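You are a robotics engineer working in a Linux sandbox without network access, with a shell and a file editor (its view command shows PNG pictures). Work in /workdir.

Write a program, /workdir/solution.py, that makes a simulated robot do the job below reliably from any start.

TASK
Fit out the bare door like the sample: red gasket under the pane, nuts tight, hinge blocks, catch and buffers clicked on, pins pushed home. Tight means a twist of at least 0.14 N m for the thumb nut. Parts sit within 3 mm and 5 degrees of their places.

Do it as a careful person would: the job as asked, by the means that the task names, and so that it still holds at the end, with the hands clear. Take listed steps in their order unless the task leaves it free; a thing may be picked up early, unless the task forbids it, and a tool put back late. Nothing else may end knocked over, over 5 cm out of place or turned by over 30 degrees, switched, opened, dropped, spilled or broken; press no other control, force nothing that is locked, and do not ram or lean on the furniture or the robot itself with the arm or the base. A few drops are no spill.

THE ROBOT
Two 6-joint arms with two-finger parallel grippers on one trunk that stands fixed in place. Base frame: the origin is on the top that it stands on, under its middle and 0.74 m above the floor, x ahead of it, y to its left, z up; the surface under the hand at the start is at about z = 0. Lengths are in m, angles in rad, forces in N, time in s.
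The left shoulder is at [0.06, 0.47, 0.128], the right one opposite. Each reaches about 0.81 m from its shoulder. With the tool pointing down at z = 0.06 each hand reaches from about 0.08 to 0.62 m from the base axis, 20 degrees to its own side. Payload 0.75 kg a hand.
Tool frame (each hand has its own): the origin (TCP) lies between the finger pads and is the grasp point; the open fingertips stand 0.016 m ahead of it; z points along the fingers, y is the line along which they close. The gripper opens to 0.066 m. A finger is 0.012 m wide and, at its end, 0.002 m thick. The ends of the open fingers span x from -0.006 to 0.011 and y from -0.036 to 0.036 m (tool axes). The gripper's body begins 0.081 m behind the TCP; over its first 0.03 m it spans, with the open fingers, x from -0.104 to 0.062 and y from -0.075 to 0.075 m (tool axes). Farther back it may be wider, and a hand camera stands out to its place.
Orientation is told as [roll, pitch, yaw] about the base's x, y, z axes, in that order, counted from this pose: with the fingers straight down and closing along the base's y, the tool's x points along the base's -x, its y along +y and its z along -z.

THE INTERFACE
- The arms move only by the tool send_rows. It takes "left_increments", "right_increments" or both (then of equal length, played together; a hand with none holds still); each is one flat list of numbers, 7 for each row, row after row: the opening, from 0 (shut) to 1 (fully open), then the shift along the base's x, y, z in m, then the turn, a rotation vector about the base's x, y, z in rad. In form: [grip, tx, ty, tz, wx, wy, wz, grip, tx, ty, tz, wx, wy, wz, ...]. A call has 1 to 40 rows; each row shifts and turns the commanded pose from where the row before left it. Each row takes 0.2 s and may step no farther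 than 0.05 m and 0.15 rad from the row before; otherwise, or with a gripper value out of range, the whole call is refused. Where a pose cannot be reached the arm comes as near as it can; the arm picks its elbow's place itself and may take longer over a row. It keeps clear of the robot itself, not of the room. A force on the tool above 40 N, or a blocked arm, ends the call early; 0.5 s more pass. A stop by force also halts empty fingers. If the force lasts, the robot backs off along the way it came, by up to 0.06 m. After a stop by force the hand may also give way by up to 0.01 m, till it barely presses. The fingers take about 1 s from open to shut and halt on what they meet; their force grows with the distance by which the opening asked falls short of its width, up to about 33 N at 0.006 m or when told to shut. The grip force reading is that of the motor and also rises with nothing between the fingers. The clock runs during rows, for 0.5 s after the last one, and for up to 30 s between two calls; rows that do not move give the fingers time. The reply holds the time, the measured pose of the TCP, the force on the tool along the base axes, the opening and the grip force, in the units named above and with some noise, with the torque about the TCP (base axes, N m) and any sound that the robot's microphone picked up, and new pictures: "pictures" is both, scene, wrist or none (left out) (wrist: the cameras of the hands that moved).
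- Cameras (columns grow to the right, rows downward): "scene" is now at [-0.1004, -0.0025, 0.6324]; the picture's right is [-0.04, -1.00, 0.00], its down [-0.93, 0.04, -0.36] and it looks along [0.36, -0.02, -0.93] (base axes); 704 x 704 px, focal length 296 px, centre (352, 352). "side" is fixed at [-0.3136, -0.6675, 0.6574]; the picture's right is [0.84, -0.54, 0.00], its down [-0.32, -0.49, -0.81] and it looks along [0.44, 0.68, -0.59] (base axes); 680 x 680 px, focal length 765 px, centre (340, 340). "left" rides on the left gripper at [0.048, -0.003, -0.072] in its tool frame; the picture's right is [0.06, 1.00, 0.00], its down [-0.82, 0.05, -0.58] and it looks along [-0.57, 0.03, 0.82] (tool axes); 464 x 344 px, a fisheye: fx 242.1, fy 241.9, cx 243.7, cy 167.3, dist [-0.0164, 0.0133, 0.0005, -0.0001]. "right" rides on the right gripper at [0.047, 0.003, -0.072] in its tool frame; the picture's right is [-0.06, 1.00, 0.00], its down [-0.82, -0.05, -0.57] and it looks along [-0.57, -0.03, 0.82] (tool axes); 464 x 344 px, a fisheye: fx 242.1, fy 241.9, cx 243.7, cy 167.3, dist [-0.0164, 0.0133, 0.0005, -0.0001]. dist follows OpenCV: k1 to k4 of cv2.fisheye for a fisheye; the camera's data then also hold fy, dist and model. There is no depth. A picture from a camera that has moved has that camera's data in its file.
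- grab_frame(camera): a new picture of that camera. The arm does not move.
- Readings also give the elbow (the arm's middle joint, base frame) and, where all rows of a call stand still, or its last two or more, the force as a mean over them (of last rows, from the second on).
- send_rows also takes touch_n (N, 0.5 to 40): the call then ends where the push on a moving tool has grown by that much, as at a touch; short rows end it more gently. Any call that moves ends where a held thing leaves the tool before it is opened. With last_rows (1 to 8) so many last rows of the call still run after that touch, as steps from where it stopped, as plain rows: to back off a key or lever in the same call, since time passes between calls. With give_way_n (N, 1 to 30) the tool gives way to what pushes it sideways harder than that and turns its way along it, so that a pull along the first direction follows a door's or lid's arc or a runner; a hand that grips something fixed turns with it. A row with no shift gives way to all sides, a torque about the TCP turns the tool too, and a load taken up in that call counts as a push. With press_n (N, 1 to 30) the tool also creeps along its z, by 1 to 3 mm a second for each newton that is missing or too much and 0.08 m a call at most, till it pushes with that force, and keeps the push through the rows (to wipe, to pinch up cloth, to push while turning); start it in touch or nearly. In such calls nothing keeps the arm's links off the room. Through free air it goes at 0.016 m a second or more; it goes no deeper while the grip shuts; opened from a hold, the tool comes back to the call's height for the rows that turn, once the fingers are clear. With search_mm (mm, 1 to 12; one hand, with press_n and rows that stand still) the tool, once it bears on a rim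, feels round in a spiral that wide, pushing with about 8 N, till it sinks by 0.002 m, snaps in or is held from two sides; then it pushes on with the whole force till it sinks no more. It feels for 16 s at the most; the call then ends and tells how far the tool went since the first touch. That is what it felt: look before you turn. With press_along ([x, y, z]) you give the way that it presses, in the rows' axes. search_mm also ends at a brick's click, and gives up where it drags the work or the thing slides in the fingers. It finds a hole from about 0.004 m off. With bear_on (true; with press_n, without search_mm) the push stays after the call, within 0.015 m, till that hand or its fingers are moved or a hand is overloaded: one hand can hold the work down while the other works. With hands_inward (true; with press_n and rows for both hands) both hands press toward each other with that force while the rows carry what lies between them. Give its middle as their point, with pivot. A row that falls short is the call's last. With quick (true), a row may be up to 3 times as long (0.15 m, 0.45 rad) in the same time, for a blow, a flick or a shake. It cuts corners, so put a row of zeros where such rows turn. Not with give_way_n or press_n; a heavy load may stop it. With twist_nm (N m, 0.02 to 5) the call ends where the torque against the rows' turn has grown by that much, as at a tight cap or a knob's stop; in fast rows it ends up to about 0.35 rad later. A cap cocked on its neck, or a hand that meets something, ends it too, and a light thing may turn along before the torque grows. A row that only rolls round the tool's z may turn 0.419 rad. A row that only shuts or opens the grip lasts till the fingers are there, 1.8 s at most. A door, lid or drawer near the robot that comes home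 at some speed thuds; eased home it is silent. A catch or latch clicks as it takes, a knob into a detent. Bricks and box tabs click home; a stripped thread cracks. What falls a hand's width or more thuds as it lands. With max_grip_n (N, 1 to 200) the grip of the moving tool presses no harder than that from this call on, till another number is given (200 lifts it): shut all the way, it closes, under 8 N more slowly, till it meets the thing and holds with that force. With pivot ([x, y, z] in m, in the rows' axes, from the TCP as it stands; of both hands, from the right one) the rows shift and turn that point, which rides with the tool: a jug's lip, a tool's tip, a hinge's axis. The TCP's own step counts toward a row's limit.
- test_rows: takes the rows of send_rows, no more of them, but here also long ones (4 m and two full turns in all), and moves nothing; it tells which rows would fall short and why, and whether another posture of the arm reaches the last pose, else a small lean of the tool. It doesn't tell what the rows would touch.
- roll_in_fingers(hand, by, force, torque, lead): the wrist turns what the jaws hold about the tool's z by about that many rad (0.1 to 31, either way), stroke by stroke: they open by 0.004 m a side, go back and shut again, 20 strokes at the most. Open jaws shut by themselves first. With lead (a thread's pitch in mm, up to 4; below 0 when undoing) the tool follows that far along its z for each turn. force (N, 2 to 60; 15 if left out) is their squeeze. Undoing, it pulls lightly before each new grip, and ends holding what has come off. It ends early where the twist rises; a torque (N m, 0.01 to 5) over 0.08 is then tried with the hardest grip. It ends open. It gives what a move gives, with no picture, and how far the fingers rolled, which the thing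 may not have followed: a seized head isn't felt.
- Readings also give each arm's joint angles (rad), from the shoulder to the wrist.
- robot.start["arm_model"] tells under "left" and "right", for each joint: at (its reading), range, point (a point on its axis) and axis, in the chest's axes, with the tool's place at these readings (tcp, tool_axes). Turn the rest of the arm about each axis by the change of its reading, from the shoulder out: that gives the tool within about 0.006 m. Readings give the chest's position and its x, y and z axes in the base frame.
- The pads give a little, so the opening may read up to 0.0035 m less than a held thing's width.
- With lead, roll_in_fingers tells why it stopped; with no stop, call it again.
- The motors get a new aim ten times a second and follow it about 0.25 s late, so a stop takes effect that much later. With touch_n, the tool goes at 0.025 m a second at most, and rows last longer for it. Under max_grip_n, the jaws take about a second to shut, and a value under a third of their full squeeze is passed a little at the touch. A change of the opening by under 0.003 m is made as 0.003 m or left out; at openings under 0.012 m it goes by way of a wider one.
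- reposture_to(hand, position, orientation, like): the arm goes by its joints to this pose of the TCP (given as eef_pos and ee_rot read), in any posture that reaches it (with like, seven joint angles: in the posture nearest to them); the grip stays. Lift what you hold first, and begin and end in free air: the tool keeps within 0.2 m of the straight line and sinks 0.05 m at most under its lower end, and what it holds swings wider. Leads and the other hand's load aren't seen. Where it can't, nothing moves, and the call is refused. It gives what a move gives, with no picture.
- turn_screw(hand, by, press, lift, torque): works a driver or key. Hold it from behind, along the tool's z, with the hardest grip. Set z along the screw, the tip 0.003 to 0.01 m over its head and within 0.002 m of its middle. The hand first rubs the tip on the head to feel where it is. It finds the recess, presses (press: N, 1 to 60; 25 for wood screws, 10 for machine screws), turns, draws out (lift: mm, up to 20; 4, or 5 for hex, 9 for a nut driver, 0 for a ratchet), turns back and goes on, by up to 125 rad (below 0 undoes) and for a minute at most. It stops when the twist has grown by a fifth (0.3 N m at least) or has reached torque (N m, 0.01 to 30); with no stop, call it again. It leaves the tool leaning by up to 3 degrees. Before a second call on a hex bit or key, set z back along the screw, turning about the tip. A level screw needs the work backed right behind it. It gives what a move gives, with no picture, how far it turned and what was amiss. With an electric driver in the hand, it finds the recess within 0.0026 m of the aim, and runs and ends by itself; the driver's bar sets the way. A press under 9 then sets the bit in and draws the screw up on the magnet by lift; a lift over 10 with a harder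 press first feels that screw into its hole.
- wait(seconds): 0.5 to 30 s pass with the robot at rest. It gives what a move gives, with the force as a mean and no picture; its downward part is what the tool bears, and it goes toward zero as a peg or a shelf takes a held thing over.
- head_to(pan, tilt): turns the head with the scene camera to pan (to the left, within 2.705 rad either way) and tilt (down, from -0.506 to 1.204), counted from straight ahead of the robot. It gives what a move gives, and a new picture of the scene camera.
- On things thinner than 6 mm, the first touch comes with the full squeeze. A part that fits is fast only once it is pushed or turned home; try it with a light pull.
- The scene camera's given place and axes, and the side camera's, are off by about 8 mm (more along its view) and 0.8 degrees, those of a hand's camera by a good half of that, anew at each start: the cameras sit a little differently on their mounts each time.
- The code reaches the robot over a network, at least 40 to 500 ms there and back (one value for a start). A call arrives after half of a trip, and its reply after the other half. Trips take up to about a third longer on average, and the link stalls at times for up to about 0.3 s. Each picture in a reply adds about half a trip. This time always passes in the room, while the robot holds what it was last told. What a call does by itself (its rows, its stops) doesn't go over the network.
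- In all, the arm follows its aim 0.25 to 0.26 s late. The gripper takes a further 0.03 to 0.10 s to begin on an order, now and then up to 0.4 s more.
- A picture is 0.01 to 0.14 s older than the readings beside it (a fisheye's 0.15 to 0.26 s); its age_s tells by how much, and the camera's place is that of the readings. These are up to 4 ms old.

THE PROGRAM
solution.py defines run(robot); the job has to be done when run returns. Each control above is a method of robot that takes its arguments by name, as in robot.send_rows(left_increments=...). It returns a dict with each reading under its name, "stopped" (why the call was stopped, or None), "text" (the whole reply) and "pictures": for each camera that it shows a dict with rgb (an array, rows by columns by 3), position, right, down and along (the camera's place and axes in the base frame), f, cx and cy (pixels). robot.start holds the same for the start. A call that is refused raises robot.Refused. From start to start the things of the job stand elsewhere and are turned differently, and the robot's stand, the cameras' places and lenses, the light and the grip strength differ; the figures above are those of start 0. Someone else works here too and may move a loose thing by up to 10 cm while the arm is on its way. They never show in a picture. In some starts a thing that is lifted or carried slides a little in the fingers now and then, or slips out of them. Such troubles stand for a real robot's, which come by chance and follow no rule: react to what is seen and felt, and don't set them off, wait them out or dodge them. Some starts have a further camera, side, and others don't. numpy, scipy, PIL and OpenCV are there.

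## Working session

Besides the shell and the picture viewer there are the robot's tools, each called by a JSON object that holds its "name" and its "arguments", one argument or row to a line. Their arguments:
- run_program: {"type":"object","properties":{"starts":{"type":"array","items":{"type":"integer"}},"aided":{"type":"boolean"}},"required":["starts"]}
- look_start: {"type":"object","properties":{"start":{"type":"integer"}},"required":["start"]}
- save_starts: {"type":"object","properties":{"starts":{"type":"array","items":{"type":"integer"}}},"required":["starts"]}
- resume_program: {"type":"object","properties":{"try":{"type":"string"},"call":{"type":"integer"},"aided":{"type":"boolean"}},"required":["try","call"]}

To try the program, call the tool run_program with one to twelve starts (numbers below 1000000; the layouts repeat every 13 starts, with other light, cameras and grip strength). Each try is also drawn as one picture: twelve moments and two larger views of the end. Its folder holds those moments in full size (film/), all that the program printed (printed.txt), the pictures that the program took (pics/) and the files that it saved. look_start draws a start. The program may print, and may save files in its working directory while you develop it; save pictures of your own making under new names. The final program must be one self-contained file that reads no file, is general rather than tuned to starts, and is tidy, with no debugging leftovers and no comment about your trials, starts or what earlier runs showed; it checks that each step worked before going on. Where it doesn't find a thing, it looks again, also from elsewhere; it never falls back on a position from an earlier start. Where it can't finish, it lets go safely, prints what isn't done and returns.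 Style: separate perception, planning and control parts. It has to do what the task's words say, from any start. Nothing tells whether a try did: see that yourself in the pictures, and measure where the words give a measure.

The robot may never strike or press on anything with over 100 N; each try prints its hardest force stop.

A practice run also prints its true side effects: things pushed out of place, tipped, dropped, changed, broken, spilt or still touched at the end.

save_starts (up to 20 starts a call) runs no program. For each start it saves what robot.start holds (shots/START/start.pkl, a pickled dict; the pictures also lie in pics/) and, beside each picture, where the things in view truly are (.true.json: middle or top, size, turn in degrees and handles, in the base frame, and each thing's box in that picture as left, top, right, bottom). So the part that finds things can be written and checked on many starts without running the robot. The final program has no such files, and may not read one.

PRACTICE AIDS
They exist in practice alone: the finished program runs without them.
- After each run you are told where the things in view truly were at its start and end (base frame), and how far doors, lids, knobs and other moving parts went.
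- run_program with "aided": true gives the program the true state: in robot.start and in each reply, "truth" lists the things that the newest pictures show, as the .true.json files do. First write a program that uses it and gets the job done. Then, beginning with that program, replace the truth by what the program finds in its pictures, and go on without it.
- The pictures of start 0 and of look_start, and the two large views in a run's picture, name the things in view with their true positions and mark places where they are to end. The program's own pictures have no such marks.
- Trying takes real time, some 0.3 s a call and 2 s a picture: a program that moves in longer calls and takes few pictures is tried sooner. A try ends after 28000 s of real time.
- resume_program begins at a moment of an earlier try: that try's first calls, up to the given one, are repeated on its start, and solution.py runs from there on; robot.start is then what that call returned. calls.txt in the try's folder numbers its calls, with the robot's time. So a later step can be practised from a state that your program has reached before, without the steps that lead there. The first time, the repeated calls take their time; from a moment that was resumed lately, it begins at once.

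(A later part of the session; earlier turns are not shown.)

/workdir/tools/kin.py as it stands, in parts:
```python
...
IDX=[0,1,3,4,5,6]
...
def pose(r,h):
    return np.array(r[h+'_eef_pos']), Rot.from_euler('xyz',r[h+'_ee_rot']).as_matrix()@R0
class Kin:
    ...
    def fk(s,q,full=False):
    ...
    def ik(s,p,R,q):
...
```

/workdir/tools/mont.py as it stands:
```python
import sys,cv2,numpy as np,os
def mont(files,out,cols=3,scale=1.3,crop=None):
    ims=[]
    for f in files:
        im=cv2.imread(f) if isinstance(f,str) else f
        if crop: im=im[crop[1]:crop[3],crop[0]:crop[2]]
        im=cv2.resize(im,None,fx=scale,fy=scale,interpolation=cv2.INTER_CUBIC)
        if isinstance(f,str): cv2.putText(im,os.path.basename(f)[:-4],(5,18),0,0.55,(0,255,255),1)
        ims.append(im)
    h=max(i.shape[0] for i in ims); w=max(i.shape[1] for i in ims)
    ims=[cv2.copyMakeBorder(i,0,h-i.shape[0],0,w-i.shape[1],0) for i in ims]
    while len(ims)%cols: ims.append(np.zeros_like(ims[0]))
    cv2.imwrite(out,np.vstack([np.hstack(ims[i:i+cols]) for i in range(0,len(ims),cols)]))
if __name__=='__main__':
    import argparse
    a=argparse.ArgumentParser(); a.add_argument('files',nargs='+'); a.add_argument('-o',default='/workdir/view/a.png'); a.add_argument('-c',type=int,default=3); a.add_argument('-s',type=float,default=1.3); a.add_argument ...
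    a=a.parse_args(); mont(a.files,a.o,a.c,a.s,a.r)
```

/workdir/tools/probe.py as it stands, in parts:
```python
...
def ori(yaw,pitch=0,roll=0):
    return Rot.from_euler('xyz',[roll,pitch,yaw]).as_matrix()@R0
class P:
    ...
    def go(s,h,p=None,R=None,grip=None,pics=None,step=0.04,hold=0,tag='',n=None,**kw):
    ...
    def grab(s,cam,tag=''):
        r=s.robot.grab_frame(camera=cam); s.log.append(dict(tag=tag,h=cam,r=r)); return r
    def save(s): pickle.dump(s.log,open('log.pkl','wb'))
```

```bash
cd /workdir; cat > /tmp/an2.py <<'EOF'
import sys; sys.path.insert(0,'/workdir/tools')
from kin import *; import pickle
import cv2
np.set_printoptions(precision=3,suppress=True,linewidth=200)
img=np.full((3*260,6*280,3),255,np.uint8)
for k in range(3):
    L=pickle.load(open(f'runs/003_start{k}/log.pkl','rb')); K=Kin(L[0]['r'],'right')
    E=[];T=[];Q=[]
    for e in L[4:]:
        if 'cmd' not in e: continue
        r=e['r']; q=np.array(r['right_joint angles'])[IDX]; p,R=pose(r,'right')
        qm=K.ik(p,R,q); qc=K.ik(*e['cmd'],q); J=K.fk(qm,True)[2]
        E.append(qc-qm); Q.append(qm); T.append(J.T@np.r_[r['right_contact_force'],r['right_ft_torque']])
    E=np.array(E);T=np.array(T);Q=np.array(Q); dQ=np.diff(Q,axis=0); 
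    for j in range(6):
        a=np.polyfit(E[:,j],T[:,j],1); pos=dQ[:,j]>0.003; neg=dQ[:,j]<-0.003
        print(k,j,'kp %.1f zero-torque e %.1f'%(-a[0],-a[1]/a[0]*1e3),'res %.3f'%np.std(T[:,j]-np.polyval(a,E[:,j])),'pos %.1f+-%.1f neg %.1f+-%.1f'%(E[1:][pos,j].mean()*1e3,E[1:][pos,j].std()*1e3,E[1:][neg,j].mean()*1e3,E[1:][neg,j].std()*1e3))
    print([ (e['tag'],round(e['real'],2)) for e in L if 'real' in e][::8])
    print(L[0]['r']['right_contact_force'],L[0]['r']['right_ee_rot'],L[0]['r']['right_eef_pos'])
EOF
python3 /tmp/an2.py; python3 tools/mont.py runs/003_start1/pics/0[89]*_right.png runs/003_start2/pics/09*_right.png -c 4 -s 1; ls runs/003_start1/pics
```

```text
0 0 kp 13.2 zero-torque e -5.5 res 0.218 pos 0.1+-0.7 neg -9.5+-1.2
0 1 kp 10.3 zero-torque e 1.9 res 0.532 pos 4.8+-1.1 neg -21.3+-1.6
0 2 kp 161.2 zero-torque e -11.2 res 0.586 pos -4.9+-3.7 neg -20.3+-2.2
0 3 kp -1.1 zero-torque e -5.9 res 0.100 pos 14.9+-2.8 neg 10.0+-3.0
0 4 kp -87.9 zero-torque e 3.7 res 0.641 pos 4.7+-3.3 neg 1.0+-3.8
0 5 kp 8.4 zero-torque e -7.6 res 0.027 pos -3.9+-4.4 neg -14.1+-2.6
[('', 1.44), ('step0', 0.78), ('step0', 1.69), ('step1', 0.78), ('step1', 0.86), ('step2', 1.83), ('step2', 0.77), ('rot0', 0.78), ('rot0', 2.03), ('rot1', 0.74), ('rot2', 0.73), ('rot2', 1.69), ('grip', 3.88)]
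[0.2, 0.2, 0.2] [-0.007, 0.014, 0.004] [0.324, -0.356, 0.2769]
1 0 kp 24.1 zero-torque e 5.8 res 0.239 pos 10.0+-0.5 neg -0.9+-1.1
1 1 kp -20.9 zero-torque e 52.1 res 0.753 pos 82.6+-3.9 neg 42.3+-2.5
1 2 kp 113.8 zero-torque e -135.5 res 1.177 pos -126.7+-8.9 neg -142.9+-9.2
1 3 kp -3.1 zero-torque e -1.5 res 0.094 pos 12.1+-2.0 neg 6.6+-1.4
1 4 kp -97.7 zero-torque e 63.3 res 1.153 pos 62.9+-4.6 neg 59.5+-6.0
1 5 kp 8.9 zero-torque e 3.7 res 0.029 pos 9.9+-2.6 neg -1.1+-3.3
[('', 1.71), ('step0', 0.77), ('step0', 0.78), ('step1', 0.84), ('step1', 0.73), ('step2', 0.81), ('step2', 0.74), ('rot0', 0.75), ('rot0', 0.88), ('rot1', 0.99), ('rot2', 0.78), ('rot2', 1.02), ('grip', 4.9)]
[-0.2, 0.2, -0.3] [-0.016, 0.012, 0.007] [0.3333, -0.1146, 0.2534]
2 0 kp 25.9 zero-torque e -6.4 res 0.276 pos -1.5+-0.8 neg -10.3+-0.6
2 1 kp -7.0 zero-torque e -11.0 res 0.510 pos 7.2+-1.1 neg -19.1+-1.3
2 2 kp 173.3 zero-torque e -20.3 res 0.741 pos -15.0+-4.1 neg -27.1+-3.0
2 3 kp -0.1 zero-torque e -263.2 res 0.119 pos 10.2+-2.3 neg 8.5+-3.1
2 4 kp -98.6 zero-torque e 7.7 res 0.743 pos 8.6+-2.7 neg 5.7+-3.7
2 5 kp 8.4 zero-torque e -6.6 res 0.040 pos -4.7+-2.6 neg -12.1+-3.6
[('', 1.44), ('step0', 0.7), ('step0', 1.61), ('step1', 0.85), ('step1', 0.75), ('step2', 0.73), ('step2', 0.75), ('rot0', 0.79), ('rot0', 1.79), ('rot1', 0.82), ('rot2', 0.65), ('rot2', 0.81), ('grip', 3.92)]
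[0.2, -0.5, -0.3] [-0.009, 0.014, 0.002] [0.266, -0.3235, 0.3347]
000_left.json
000_left.png
000_right.json
000_right.png
000_scene.json
000_scene.png
000_side.json
000_side.png
107_right.json
107_right.png
109_right.json
109_right.png
110_right.json
110_right.png
111_right.json
111_right.png
112_right.json
112_right.png
114_right.json
114_right.png
118_right.json
118_right.png[ WARN:0@0.012] global loadsave.cpp:275 findDecoder imread_('runs/003_start1/pics/0[89]*_right.png'): can't open/read file: check file path/integrity
Traceback (most recent call last):
  File "/workdir/tools/mont.py", line 17, in <module>
    a=a.parse_args(); mont(a.files,a.o,a.c,a.s,a.r)
                      ~~~~^^^^^^^^^^^^^^^^^^^^^^^^^
  File "/workdir/tools/mont.py", line 7, in mont
    im=cv2.resize(im,None,fx=scale,fy=scale,interpolation=cv2.INTER_CUBIC)
cv2.error: OpenCV(4.12.0) /io/opencv/modules/imgproc/src/resize.cpp:4208: error: (-215:Assertion failed) !ssize.empty() in function 'resize'
```

View /workdir/view/a.png

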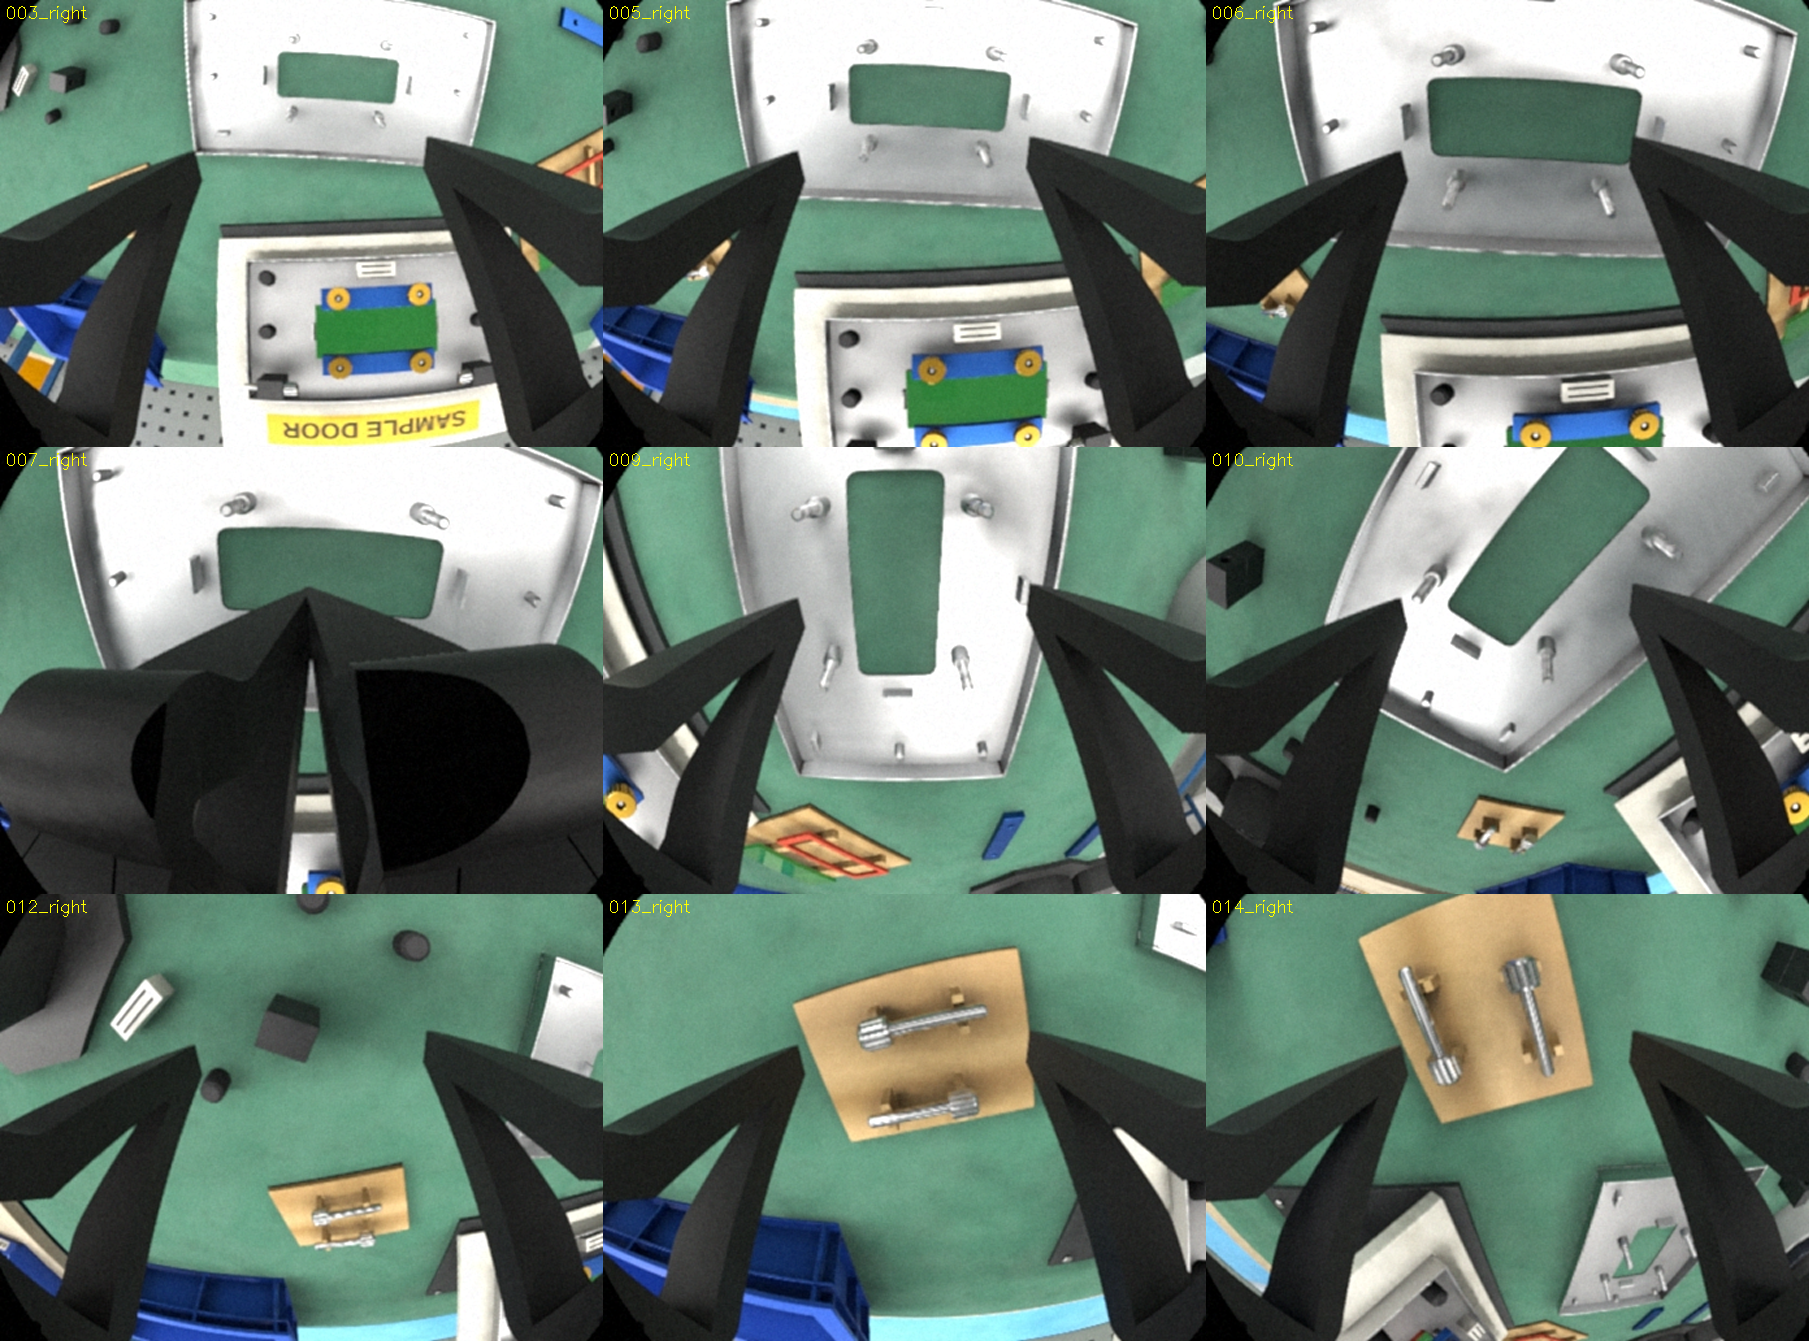

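```bash
cd /workdir; cat > solution.py <<'EOF'
import sys; sys.path.insert(0,'/workdir/tools')
from probe import *
def run(robot):
    s=P(robot)
    T={t['name']:t for t in robot.start['truth']}
    d=np.array(T['bare housing door']['centre']); dy=np.radians(T['bare housing door']['yaw']+90)
    U=np.array([np.sin(dy),-np.cos(dy),0]); V=np.array([np.cos(dy),np.sin(dy),0]); d[2]=0
    s.go('left',[0.3,0.35,0.22],ori(0)); s.go('right',[0.3,-0.3,0.22],ori(0))
    rng=np.random.default_rng(1)
    def shot(h,p,R,tag,**k):
        s.go(h,p,R,tag=tag,hold=2,pics='wrist',**k)
    for h,sg in (('right',1),('left',-1)):
        sh=np.array([0.06,-0.47*sg,0])
        def lim(p):
            v=p-sh; r=np.hypot(*v[:2]); m=0.55 if p[2]<0.11 else 0.52
            if r>m: p=sh+v*[m/r,m/r,1]
            return p
        s.go(h,lim(d+sg*0.05*U+[0,0,0.16]),ori(dy))
        shot(h,lim(d+0.03*V+[0,0,0.16]),ori(dy),'door')
        for u,v,z,yaw in [(0,0.02,0.1,0),(0,0,0.06,0),(0.04,0.03,0.06,0),(0.1,0.04,0.05,0),(0.1,0,0.045,0),(0.1,-0.03,0.045,0),(0.04,-0.03,0.06,0.5),(0.04,0,0.09,1),(0.0,0,0.1,1.57),(0.06,0,0.06,1.57),
                          (0.1,0.03,0.05,1.57),(0.04,0,0.1,2.2),(0.04,-0.02,0.1,3.0),(0.04,0,0.1,1.2),(0.04,0,0.1,-0.5),(0.05,0,0.07,-1.2),(0.1,0.03,0.05,-1.4),(0.02,0,0.06,0)]:
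            shot(h,lim(d+sg*u*U+v*V+[0,0,z]),ori(dy+sg*yaw),'door')
        for g in [0.8,0.45,0.3,0.2,0.0,1.0]:
            shot(h,None,None,'grip',grip=g)
        s.go(h,lim(d+sg*0.05*U+[0,0,0.16]),ori(dy))
        s.go(h,[0.3,-0.33*sg,0.2],ori(0))
    s.grab('scene'); s.grab('side')
    s.save()
EOF
```

```text
(no output)
```

{"name": "run_program", "arguments": {
  "starts": [0,9,15,18,25,7],
  "aided": true
}}

```text
start 0: the program ran to its end; ended at 112 s after 60 calls; force stops 0; side effects: none; picture: runs/004_start0/film.png
truly, at the start (base frame, m): bare housing door middle [0.207, -0.029, 0.016], turned -96.0 degrees; window gasket middle [0.308, 0.232, 0.018], turned -62.0 degrees; laser window pane middle [0.382, 0.272, 0.019], turned -62.0 degrees; glazing bar middle [0.019, 0.29, 0.004], turned -99.0 degrees; glazing bar middle [0.138, 0.234, 0.004], turned -97.0 degrees; hinge pin middle [0.297, -0.264, 0.02], turned 106.0 degrees; hinge pin middle [0.339, -0.267, 0.02], turned 94.0 degrees; thumb nut middle [-0.011, -0.111, 0.007], turned -58.0 degrees; thumb nut middle [0.054, -0.254, 0.007], turned -83.0 degrees; thumb nut middle [0.057, -0.203, 0.007], turned -127.0 degrees; thumb nut middle [-0.004, -0.26, 0.007], turned -123.0 degrees; hinge block middle [0.061, -0.106, 0.016], turned -89.0 degrees; hinge block middle [0.161, -0.287, 0.016], turned -116.0 degrees; magnetic catch middle [0.141, -0.368, 0.009], turned -59.0 degrees; rubber buffer middle [0.126, -0.227, 0.009], turned -89.0 degrees; rubber buffer middle [0.102, -0.271, 0.009], turned -64.0 degrees
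truly, at the end (base frame, m): bare housing door middle [0.207, -0.029, 0.016], turned -96.0 degrees; window gasket middle [0.308, 0.232, 0.018], turned -62.0 degrees; laser window pane middle [0.382, 0.272, 0.019], turned -62.0 degrees; glazing bar middle [0.019, 0.29, 0.004], turned -99.0 degrees; glazing bar middle [0.138, 0.234, 0.004], turned -97.0 degrees; hinge pin middle [0.297, -0.264, 0.02], turned 106.0 degrees; hinge pin middle [0.339, -0.267, 0.02], turned 94.0 degrees; thumb nut middle [-0.011, -0.111, 0.007], turned -58.0 degrees; thumb nut middle [0.054, -0.254, 0.007], turned -83.0 degrees; thumb nut middle [0.057, -0.203, 0.007], turned -127.0 degrees; thumb nut middle [-0.004, -0.26, 0.007], turned -123.0 degrees; hinge block middle [0.061, -0.106, 0.016], turned -89.0 degrees; hinge block middle [0.161, -0.287, 0.016], turned -116.0 degrees; magnetic catch middle [0.141, -0.368, 0.009], turned -59.0 degrees; rubber buffer middle [0.126, -0.227, 0.009], turned -89.0 degrees; rubber buffer middle [0.102, -0.271, 0.009], turned -64.0 degrees

start 9: the program ran to its end; ended at 112 s after 60 calls; force stops 0; side effects: none; picture: runs/004_start9/film.png
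truly, at the start (base frame, m): bare housing door middle [0.194, 0.028, 0.016], turned -82.0 degrees; window gasket middle [0.218, 0.357, 0.018], turned -97.0 degrees; laser window pane middle [0.302, 0.347, 0.019], turned -97.0 degrees; glazing bar middle [-0.017, 0.337, 0.004], turned -96.0 degrees; glazing bar middle [0.068, 0.259, 0.004], turned -60.0 degrees; hinge pin middle [0.277, -0.197, 0.02], turned 89.0 degrees; hinge pin middle [0.315, -0.211, 0.02], turned 77.0 degrees; thumb nut middle [0.043, -0.085, 0.007], turned -72.0 degrees; thumb nut middle [0.029, -0.158, 0.007], turned -73.0 degrees; thumb nut middle [0.008, -0.213, 0.007], turned -117.0 degrees; thumb nut middle [0.032, -0.255, 0.007], turned -84.0 degrees; hinge block middle [0.147, -0.147, 0.016], turned -105.0 degrees; hinge block middle [0.173, -0.195, 0.016], turned -98.0 degrees; magnetic catch middle [0.263, -0.339, 0.009], turned -59.0 degrees; rubber buffer middle [-0.005, -0.091, 0.009], turned -122.0 degrees; rubber buffer middle [0.091, -0.156, 0.009], turned -101.0 degrees
truly, at the end (base frame, m): bare housing door middle [0.195, 0.017, 0.016], turned -93.0 degrees; window gasket middle [0.218, 0.357, 0.018], turned -97.0 degrees; laser window pane middle [0.302, 0.347, 0.019], turned -97.0 degrees; glazing bar middle [-0.017, 0.337, 0.004], turned -96.0 degrees; glazing bar middle [0.068, 0.259, 0.004], turned -60.0 degrees; hinge pin middle [0.277, -0.197, 0.02], turned 89.0 degrees; hinge pin middle [0.315, -0.211, 0.02], turned 77.0 degrees; thumb nut middle [0.043, -0.085, 0.007], turned -72.0 degrees; thumb nut middle [0.029, -0.158, 0.007], turned -73.0 degrees; thumb nut middle [0.008, -0.213, 0.007], turned -117.0 degrees; thumb nut middle [0.032, -0.255, 0.007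], turned -84.0 degrees; hinge block middle [0.147, -0.147, 0.016], turned -105.0 degrees; hinge block middle [0.173, -0.195, 0.016], turned -98.0 degrees; magnetic catch middle [0.263, -0.339, 0.009], turned -59.0 degrees; rubber buffer middle [-0.005, -0.091, 0.009], turned -122.0 degrees; rubber buffer middle [0.091, -0.156, 0.009], turned -101.0 degrees

start 15: the program ran to its end; ended at 120 s after 60 calls; force stops 0; side effects: none; picture: runs/004_start15/film.png
truly, at the start (base frame, m): bare housing door middle [0.177, 0.019, 0.016], turned -71.0 degrees; window gasket middle [0.174, 0.273, 0.018], turned -97.0 degrees; laser window pane middle [0.257, 0.262, 0.019], turned -97.0 degrees; glazing bar middle [0.005, 0.163, 0.004], turned -100.0 degrees; glazing bar middle [0.092, 0.256, 0.004], turned -95.0 degrees; hinge pin middle [0.291, -0.256, 0.02], turned 118.0 degrees; hinge pin middle [0.332, -0.25, 0.02], turned 106.0 degrees; thumb nut middle [0.03, -0.164, 0.007], turned -88.0 degrees; thumb nut middle [0.003, -0.247, 0.007], turned -105.0 degrees; thumb nut middle [0.06, -0.219, 0.007], turned -75.0 degrees; thumb nut middle [-0.013, -0.293, 0.007], turned -64.0 degrees; hinge block middle [0.202, -0.168, 0.016], turned -113.0 degrees; hinge block middle [0.216, -0.302, 0.016], turned -86.0 degrees; magnetic catch middle [0.169, -0.273, 0.009], turned -75.0 degrees; rubber buffer middle [0.018, -0.079, 0.009], turned -99.0 degrees; rubber buffer middle [0.122, -0.178, 0.009], turned -109.0 degrees
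truly, at the end (base frame, m): bare housing door middle [0.175, 0.013, 0.016], turned -83.0 degrees; window gasket middle [0.174, 0.273, 0.018], turned -97.0 degrees; laser window pane middle [0.257, 0.262, 0.019], turned -97.0 degrees; glazing bar middle [0.005, 0.163, 0.004], turned -100.0 degrees; glazing bar middle [0.092, 0.256, 0.004], turned -95.0 degrees; hinge pin middle [0.291, -0.256, 0.02], turned 118.0 degrees; hinge pin middle [0.332, -0.25, 0.02], turned 106.0 degrees; thumb nut middle [0.03, -0.164, 0.007], turned -88.0 degrees; thumb nut middle [0.003, -0.247, 0.007], turned -105.0 degrees; thumb nut middle [0.06, -0.219, 0.007], turned -75.0 degrees; thumb nut middle [-0.013, -0.293, 0.007], turned -64.0 degrees; hinge block middle [0.202, -0.168, 0.016], turned -113.0 degrees; hinge block middle [0.216, -0.302, 0.016], turned -86.0 degrees; magnetic catch middle [0.169, -0.273, 0.009], turned -75.0 degrees; rubber buffer middle [0.018, -0.079, 0.009], turned -99.0 degrees; rubber buffer middle [0.122, -0.178, 0.009], turned -109.0 degrees

start 18: the program ran to its end; ended at 131 s after 60 calls; force stops 0; side effects: none; picture: runs/004_start18/film.png
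truly, at the start (base frame, m): bare housing door middle [0.158, -0.025, 0.016], turned -102.0 degrees; window gasket middle [0.163, 0.233, 0.018], turned -89.0 degrees; laser window pane middle [0.247, 0.234, 0.019], turned -89.0 degrees; glazing bar middle [-0.01, 0.268, 0.004], turned -103.0 degrees; glazing bar middle [0.066, 0.194, 0.004], turned -116.0 degrees; hinge pin middle [0.239, -0.252, 0.02], turned 99.0 degrees; hinge pin middle [0.279, -0.259, 0.02], turned 87.0 degrees; thumb nut middle [0.027, -0.113, 0.007], turned -99.0 degrees; thumb nut middle [0.01, -0.215, 0.007], turned -74.0 degrees; thumb nut middle [0.046, -0.283, 0.007], turned -98.0 degrees; thumb nut middle [0.044, -0.34, 0.007], turned -54.0 degrees; hinge block middle [0.137, -0.194, 0.016], turned -62.0 degrees; hinge block middle [0.185, -0.303, 0.016], turned -100.0 degrees; magnetic catch middle [0.15, -0.367, 0.009], turned -80.0 degrees; rubber buffer middle [0.052, -0.194, 0.009], turned -72.0 degrees; rubber buffer middle [0.039, -0.149, 0.009], turned -84.0 degrees
truly, at the end (base frame, m): bare housing door middle [0.16, -0.022, 0.016], turned -101.0 degrees; window gasket middle [0.163, 0.233, 0.018], turned -89.0 degrees; laser window pane middle [0.247, 0.234, 0.019], turned -89.0 degrees; glazing bar middle [-0.01, 0.268, 0.004], turned -103.0 degrees; glazing bar middle [0.066, 0.194, 0.004], turned -116.0 degrees; hinge pin middle [0.239, -0.252, 0.02], turned 99.0 degrees; hinge pin middle [0.279, -0.259, 0.02], turned 87.0 degrees; thumb nut middle [0.027, -0.113, 0.007], turned -99.0 degrees; thumb nut middle [0.01, -0.215, 0.007], turned -74.0 degrees; thumb nut middle [0.046, -0.283, 0.007], turned -98.0 degrees; thumb nut middle [0.044, -0.34, 0.007], turned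 -54.0 degrees; hinge block middle [0.137, -0.194, 0.016], turned -62.0 degrees; hinge block middle [0.185, -0.303, 0.016], turned -100.0 degrees; magnetic catch middle [0.15, -0.367, 0.009], turned -80.0 degrees; rubber buffer middle [0.052, -0.194, 0.009], turned -72.0 degrees; rubber buffer middle [0.039, -0.149, 0.009], turned -84.0 degrees

start 25: the program ran to its end; ended at 110 s after 60 calls; force stops 0; side effects: none; picture: runs/004_start25/film.png
truly, at the start (base frame, m): bare housing door middle [0.198, 0.048, 0.016], turned -94.0 degrees; window gasket middle [0.261, 0.327, 0.018], turned -67.0 degrees; laser window pane middle [0.339, 0.36, 0.019], turned -67.0 degrees; glazing bar middle [0.127, 0.271, 0.004], turned -88.0 degrees; glazing bar middle [0.057, 0.183, 0.004], turned -72.0 degrees; hinge pin middle [0.234, -0.193, 0.02], turned 134.0 degrees; hinge pin middle [0.272, -0.176, 0.02], turned 122.0 degrees; thumb nut middle [0.081, -0.096, 0.007], turned -68.0 degrees; thumb nut middle [0.026, -0.106, 0.007], turned -104.0 degrees; thumb nut middle [0.036, -0.185, 0.007], turned -86.0 degrees; thumb nut middle [0.049, -0.336, 0.007], turned -88.0 degrees; hinge block middle [0.152, -0.194, 0.016], turned -103.0 degrees; hinge block middle [0.151, -0.24, 0.016], turned -102.0 degrees; magnetic catch middle [0.132, -0.361, 0.009], turned -71.0 degrees; rubber buffer middle [0.062, -0.058, 0.009], turned -107.0 degrees; rubber buffer middle [-0.006, -0.155, 0.009], turned -62.0 degrees
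truly, at the end (base frame, m): bare housing door middle [0.199, 0.032, 0.016], turned -98.0 degrees; window gasket middle [0.261, 0.327, 0.018], turned -67.0 degrees; laser window pane middle [0.339, 0.36, 0.019], turned -67.0 degrees; glazing bar middle [0.127, 0.271, 0.004], turned -88.0 degrees; glazing bar middle [0.057, 0.183, 0.004], turned -72.0 degrees; hinge pin middle [0.234, -0.193, 0.02], turned 134.0 degrees; hinge pin middle [0.272, -0.176, 0.02], turned 122.0 degrees; thumb nut middle [0.081, -0.096, 0.007], turned -68.0 degrees; thumb nut middle [0.026, -0.106, 0.007], turned -104.0 degrees; thumb nut middle [0.036, -0.185, 0.007], turned -86.0 degrees; thumb nut middle [0.049, -0.336, 0.007], turned -88.0 degrees; hinge block middle [0.152, -0.194, 0.016], turned -103.0 degrees; hinge block middle [0.151, -0.24, 0.016], turned -102.0 degrees; magnetic catch middle [0.132, -0.361, 0.009], turned -71.0 degrees; rubber buffer middle [0.062, -0.058, 0.009], turned -107.0 degrees; rubber buffer middle [-0.006, -0.155, 0.009], turned -62.0 degrees

start 7: the program ran to its end; ended at 107 s after 60 calls; force stops 0; side effects: none; picture: runs/004_start7/film.png
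truly, at the start (base frame, m): bare housing door middle [0.217, 0.053, 0.016], turned -79.0 degrees; window gasket middle [0.211, 0.304, 0.018], turned -79.0 degrees; laser window pane middle [0.293, 0.32, 0.019], turned -79.0 degrees; glazing bar middle [0.005, 0.224, 0.004], turned -88.0 degrees; glazing bar middle [0.046, 0.191, 0.004], turned -92.0 degrees; hinge pin middle [0.284, -0.216, 0.02], turned 107.0 degrees; hinge pin middle [0.325, -0.218, 0.02], turned 95.0 degrees; thumb nut middle [0.02, -0.096, 0.007], turned -90.0 degrees; thumb nut middle [0.061, -0.215, 0.007], turned -86.0 degrees; thumb nut middle [-0.017, -0.194, 0.007], turned -90.0 degrees; thumb nut middle [0.057, -0.268, 0.007], turned -93.0 degrees; hinge block middle [0.171, -0.15, 0.016], turned -99.0 degrees; hinge block middle [0.134, -0.157, 0.016], turned -99.0 degrees; magnetic catch middle [0.203, -0.335, 0.009], turned -111.0 degrees; rubber buffer middle [0.058, -0.15, 0.009], turned -94.0 degrees; rubber buffer middle [0.139, -0.245, 0.009], turned -118.0 degrees
truly, at the end (base frame, m): bare housing door middle [0.22, 0.044, 0.016], turned -81.0 degrees; window gasket middle [0.211, 0.304, 0.018], turned -79.0 degrees; laser window pane middle [0.293, 0.32, 0.019], turned -79.0 degrees; glazing bar middle [0.005, 0.224, 0.004], turned -88.0 degrees; glazing bar middle [0.046, 0.191, 0.004], turned -92.0 degrees; hinge pin middle [0.284, -0.216, 0.02], turned 107.0 degrees; hinge pin middle [0.325, -0.218, 0.02], turned 95.0 degrees; thumb nut middle [0.02, -0.096, 0.007], turned -90.0 degrees; thumb nut middle [0.061, -0.215, 0.007], turned -86.0 degrees; thumb nut middle [-0.017, -0.194, 0.007], turned -90.0 degrees; thumb nut middle [0.057, -0.268, 0.007], turned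 -93.0 degrees; hinge block middle [0.171, -0.15, 0.016], turned -99.0 degrees; hinge block middle [0.134, -0.157, 0.016], turned -99.0 degrees; magnetic catch middle [0.203, -0.335, 0.009], turned -111.0 degrees; rubber buffer middle [0.058, -0.15, 0.009], turned -94.0 degrees; rubber buffer middle [0.139, -0.245, 0.009], turned -118.0 degrees
```

```bash
cd /workdir; cat > /tmp/a.py <<'EOF'
import pickle,sys
for s in (9,25):
    L=pickle.load(open(f'runs/004_start{s}/log.pkl','rb')); last=None
    for i,e in enumerate(L):
        for t in e['r'].get('truth',[]):
            if 'door' in t['name']:
                k=(t['centre'],t['yaw'])
                if k!=last: print(s,i,e.get('h'),k,e.get('cmd',[0])[0],e['r'].get(e.get('h','left')+'_eef_pos'),e['r'].get(e.get('h','left')+'_contact_force'))
                last=k
    print(sum(e.get('real',0) for e in L))
EOF
python3 /tmp/a.py; python3 tools/mont.py $(ls runs/004_start9/pics/*_right.png | sed -n 2,21p) -c 4 -s 1
```

```text
9 0 None ([0.194, 0.028, 0.016], -82.0) 0 [0.344, 0.075, 0.204] [0.1, -0.4, -0.1]
9 8 right ([0.2, 0.005, 0.016], -88.0) [ 0.24752803 -0.06545988  0.05      ] [0.2368, -0.0607, 0.046] [0.5, 10.3, -1.2]
9 9 right ([0.2, 0.001, 0.016], -89.0) [ 0.20791731 -0.07102681  0.045     ] [0.2076, -0.0749, 0.0392] [2.1, 5.6, -1.1]
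9 11 right ([0.195, 0.017, 0.016], -93.0) [ 0.16985888 -0.01578592  0.06      ] [0.169, -0.0201, 0.0566] [-2.1, -6.4, -0.9]
223.43362665176392
25 0 None ([0.198, 0.048, 0.016], -94.0) 0 [0.2877, -0.0098, 0.2033] [-0.9, 1.3, -0.2]
25 8 right ([0.199, 0.032, 0.016], -98.0) [ 0.23092691 -0.05454666  0.05      ] [0.2281, -0.0566, 0.0403] [1.9, 6.2, -1.7]
215.1922767162323
```

View /workdir/view/a.png

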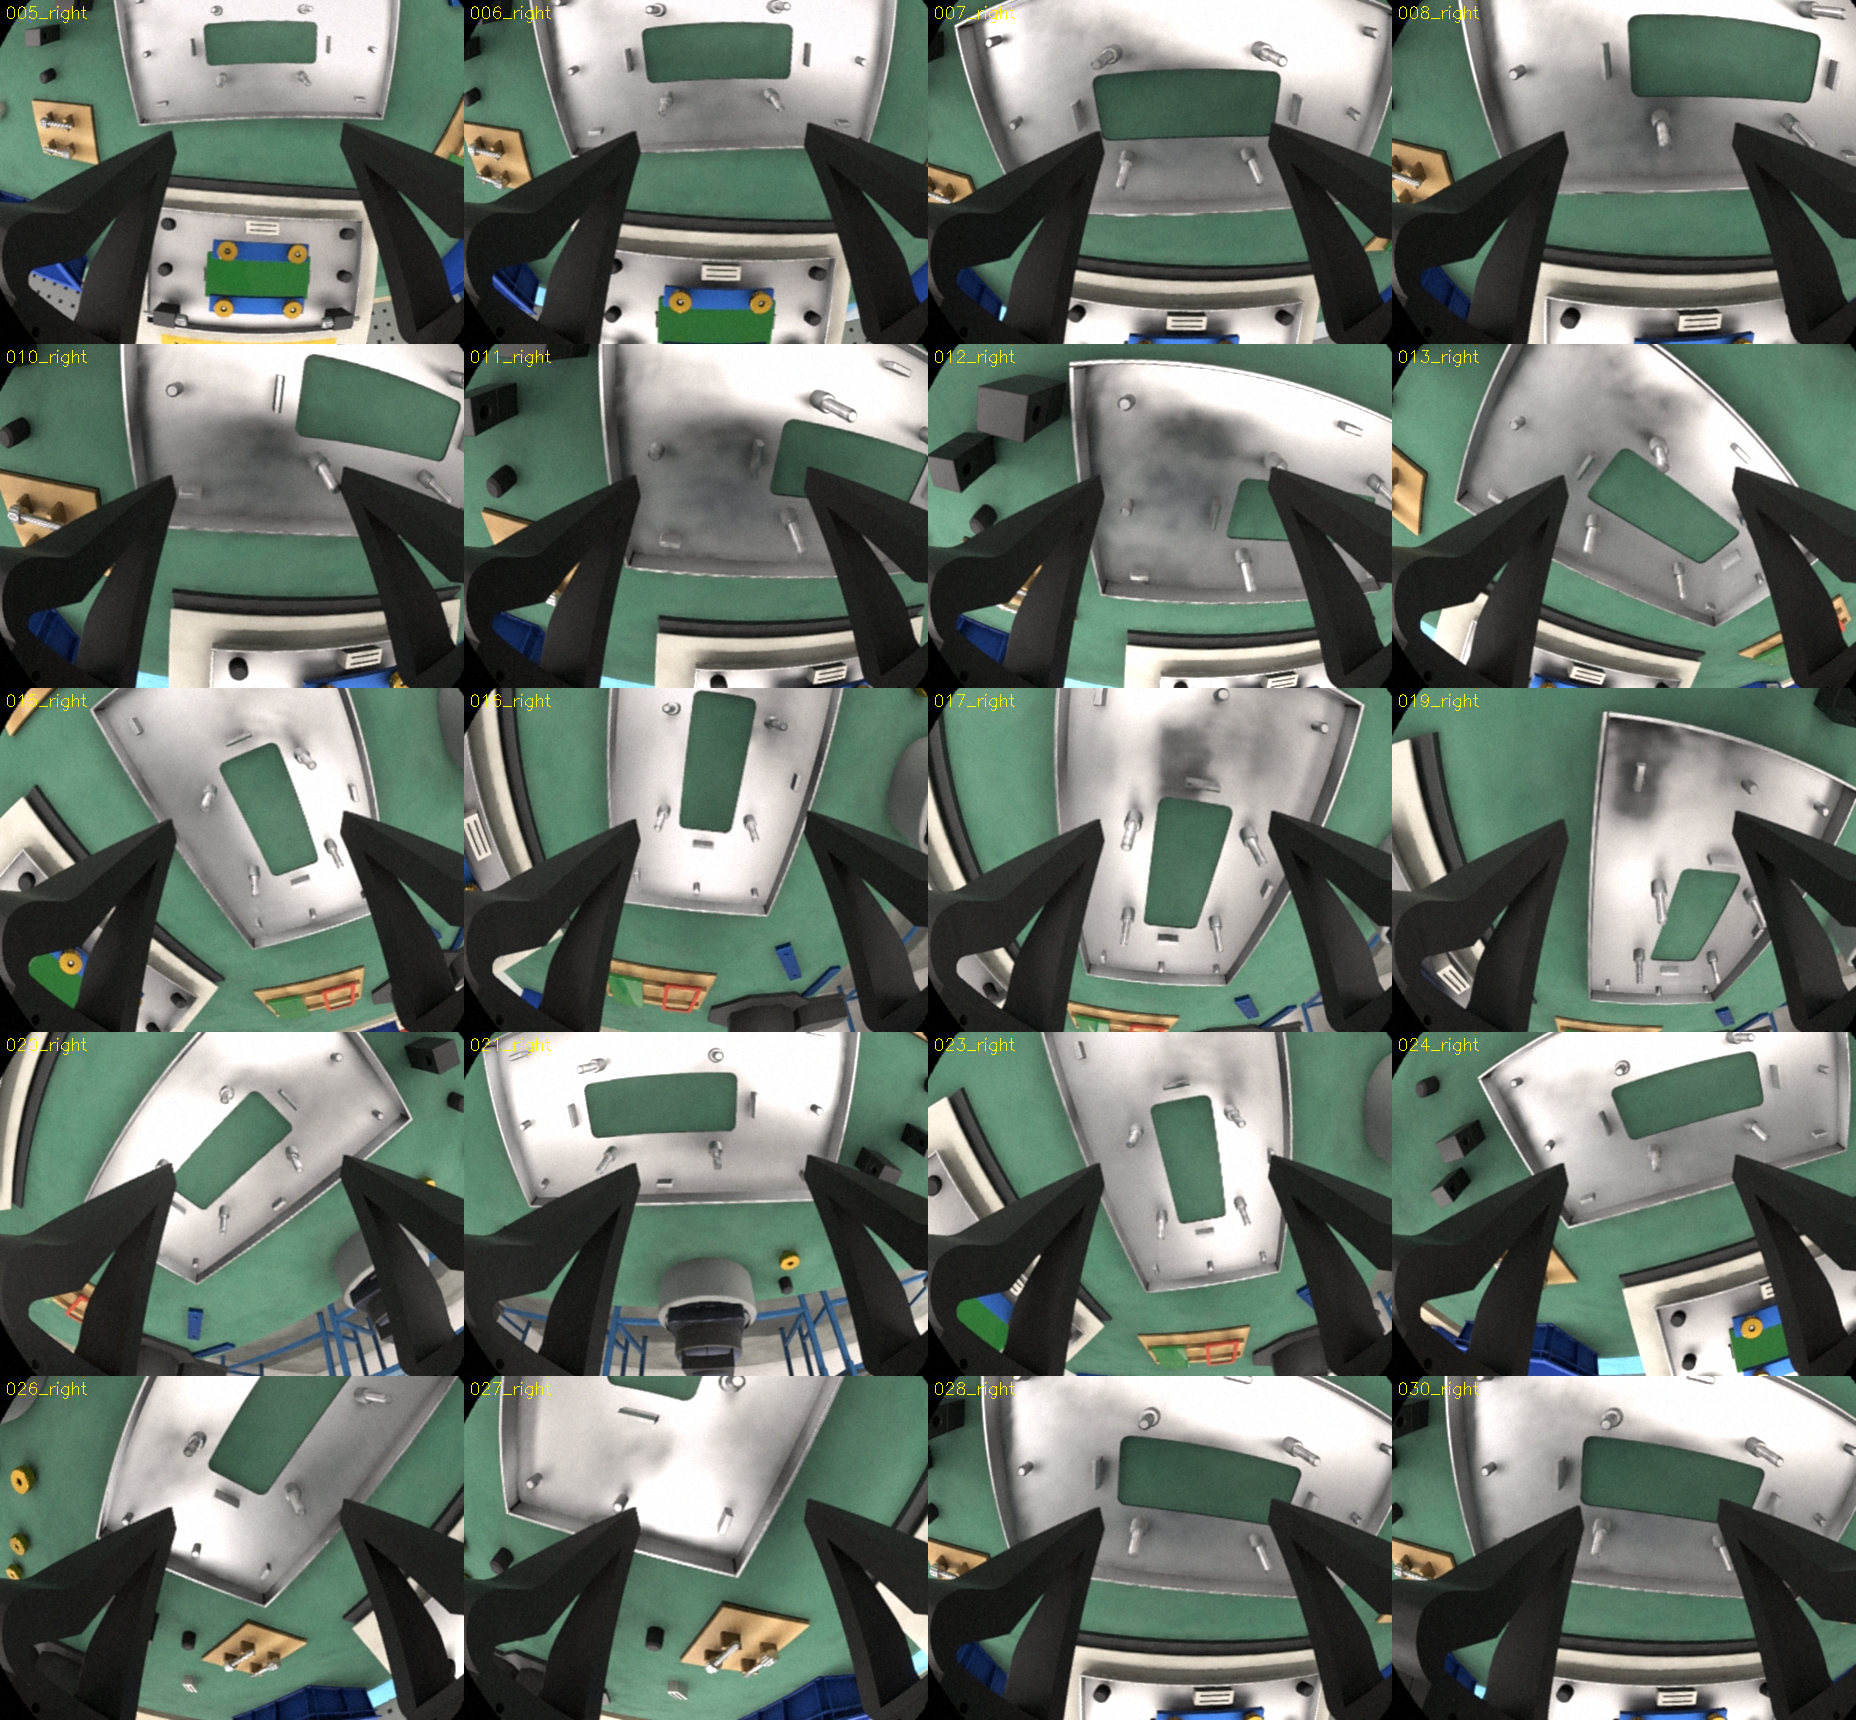

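```bash
cd /workdir; python3 - <<'EOF'
import cv2,numpy as np
a=cv2.imread('runs/004_start9/pics/012_right.png')[0:270,120:464]
b=cv2.imread('runs/004_start9/pics/027_right.png')[0:210,20:364]
cv2.imwrite('view/a.png',cv2.resize(np.vstack([a,b]),None,fx=3.2,fy=3.2,interpolation=cv2.INTER_CUBIC))
EOF
```

```text
(no output)
```

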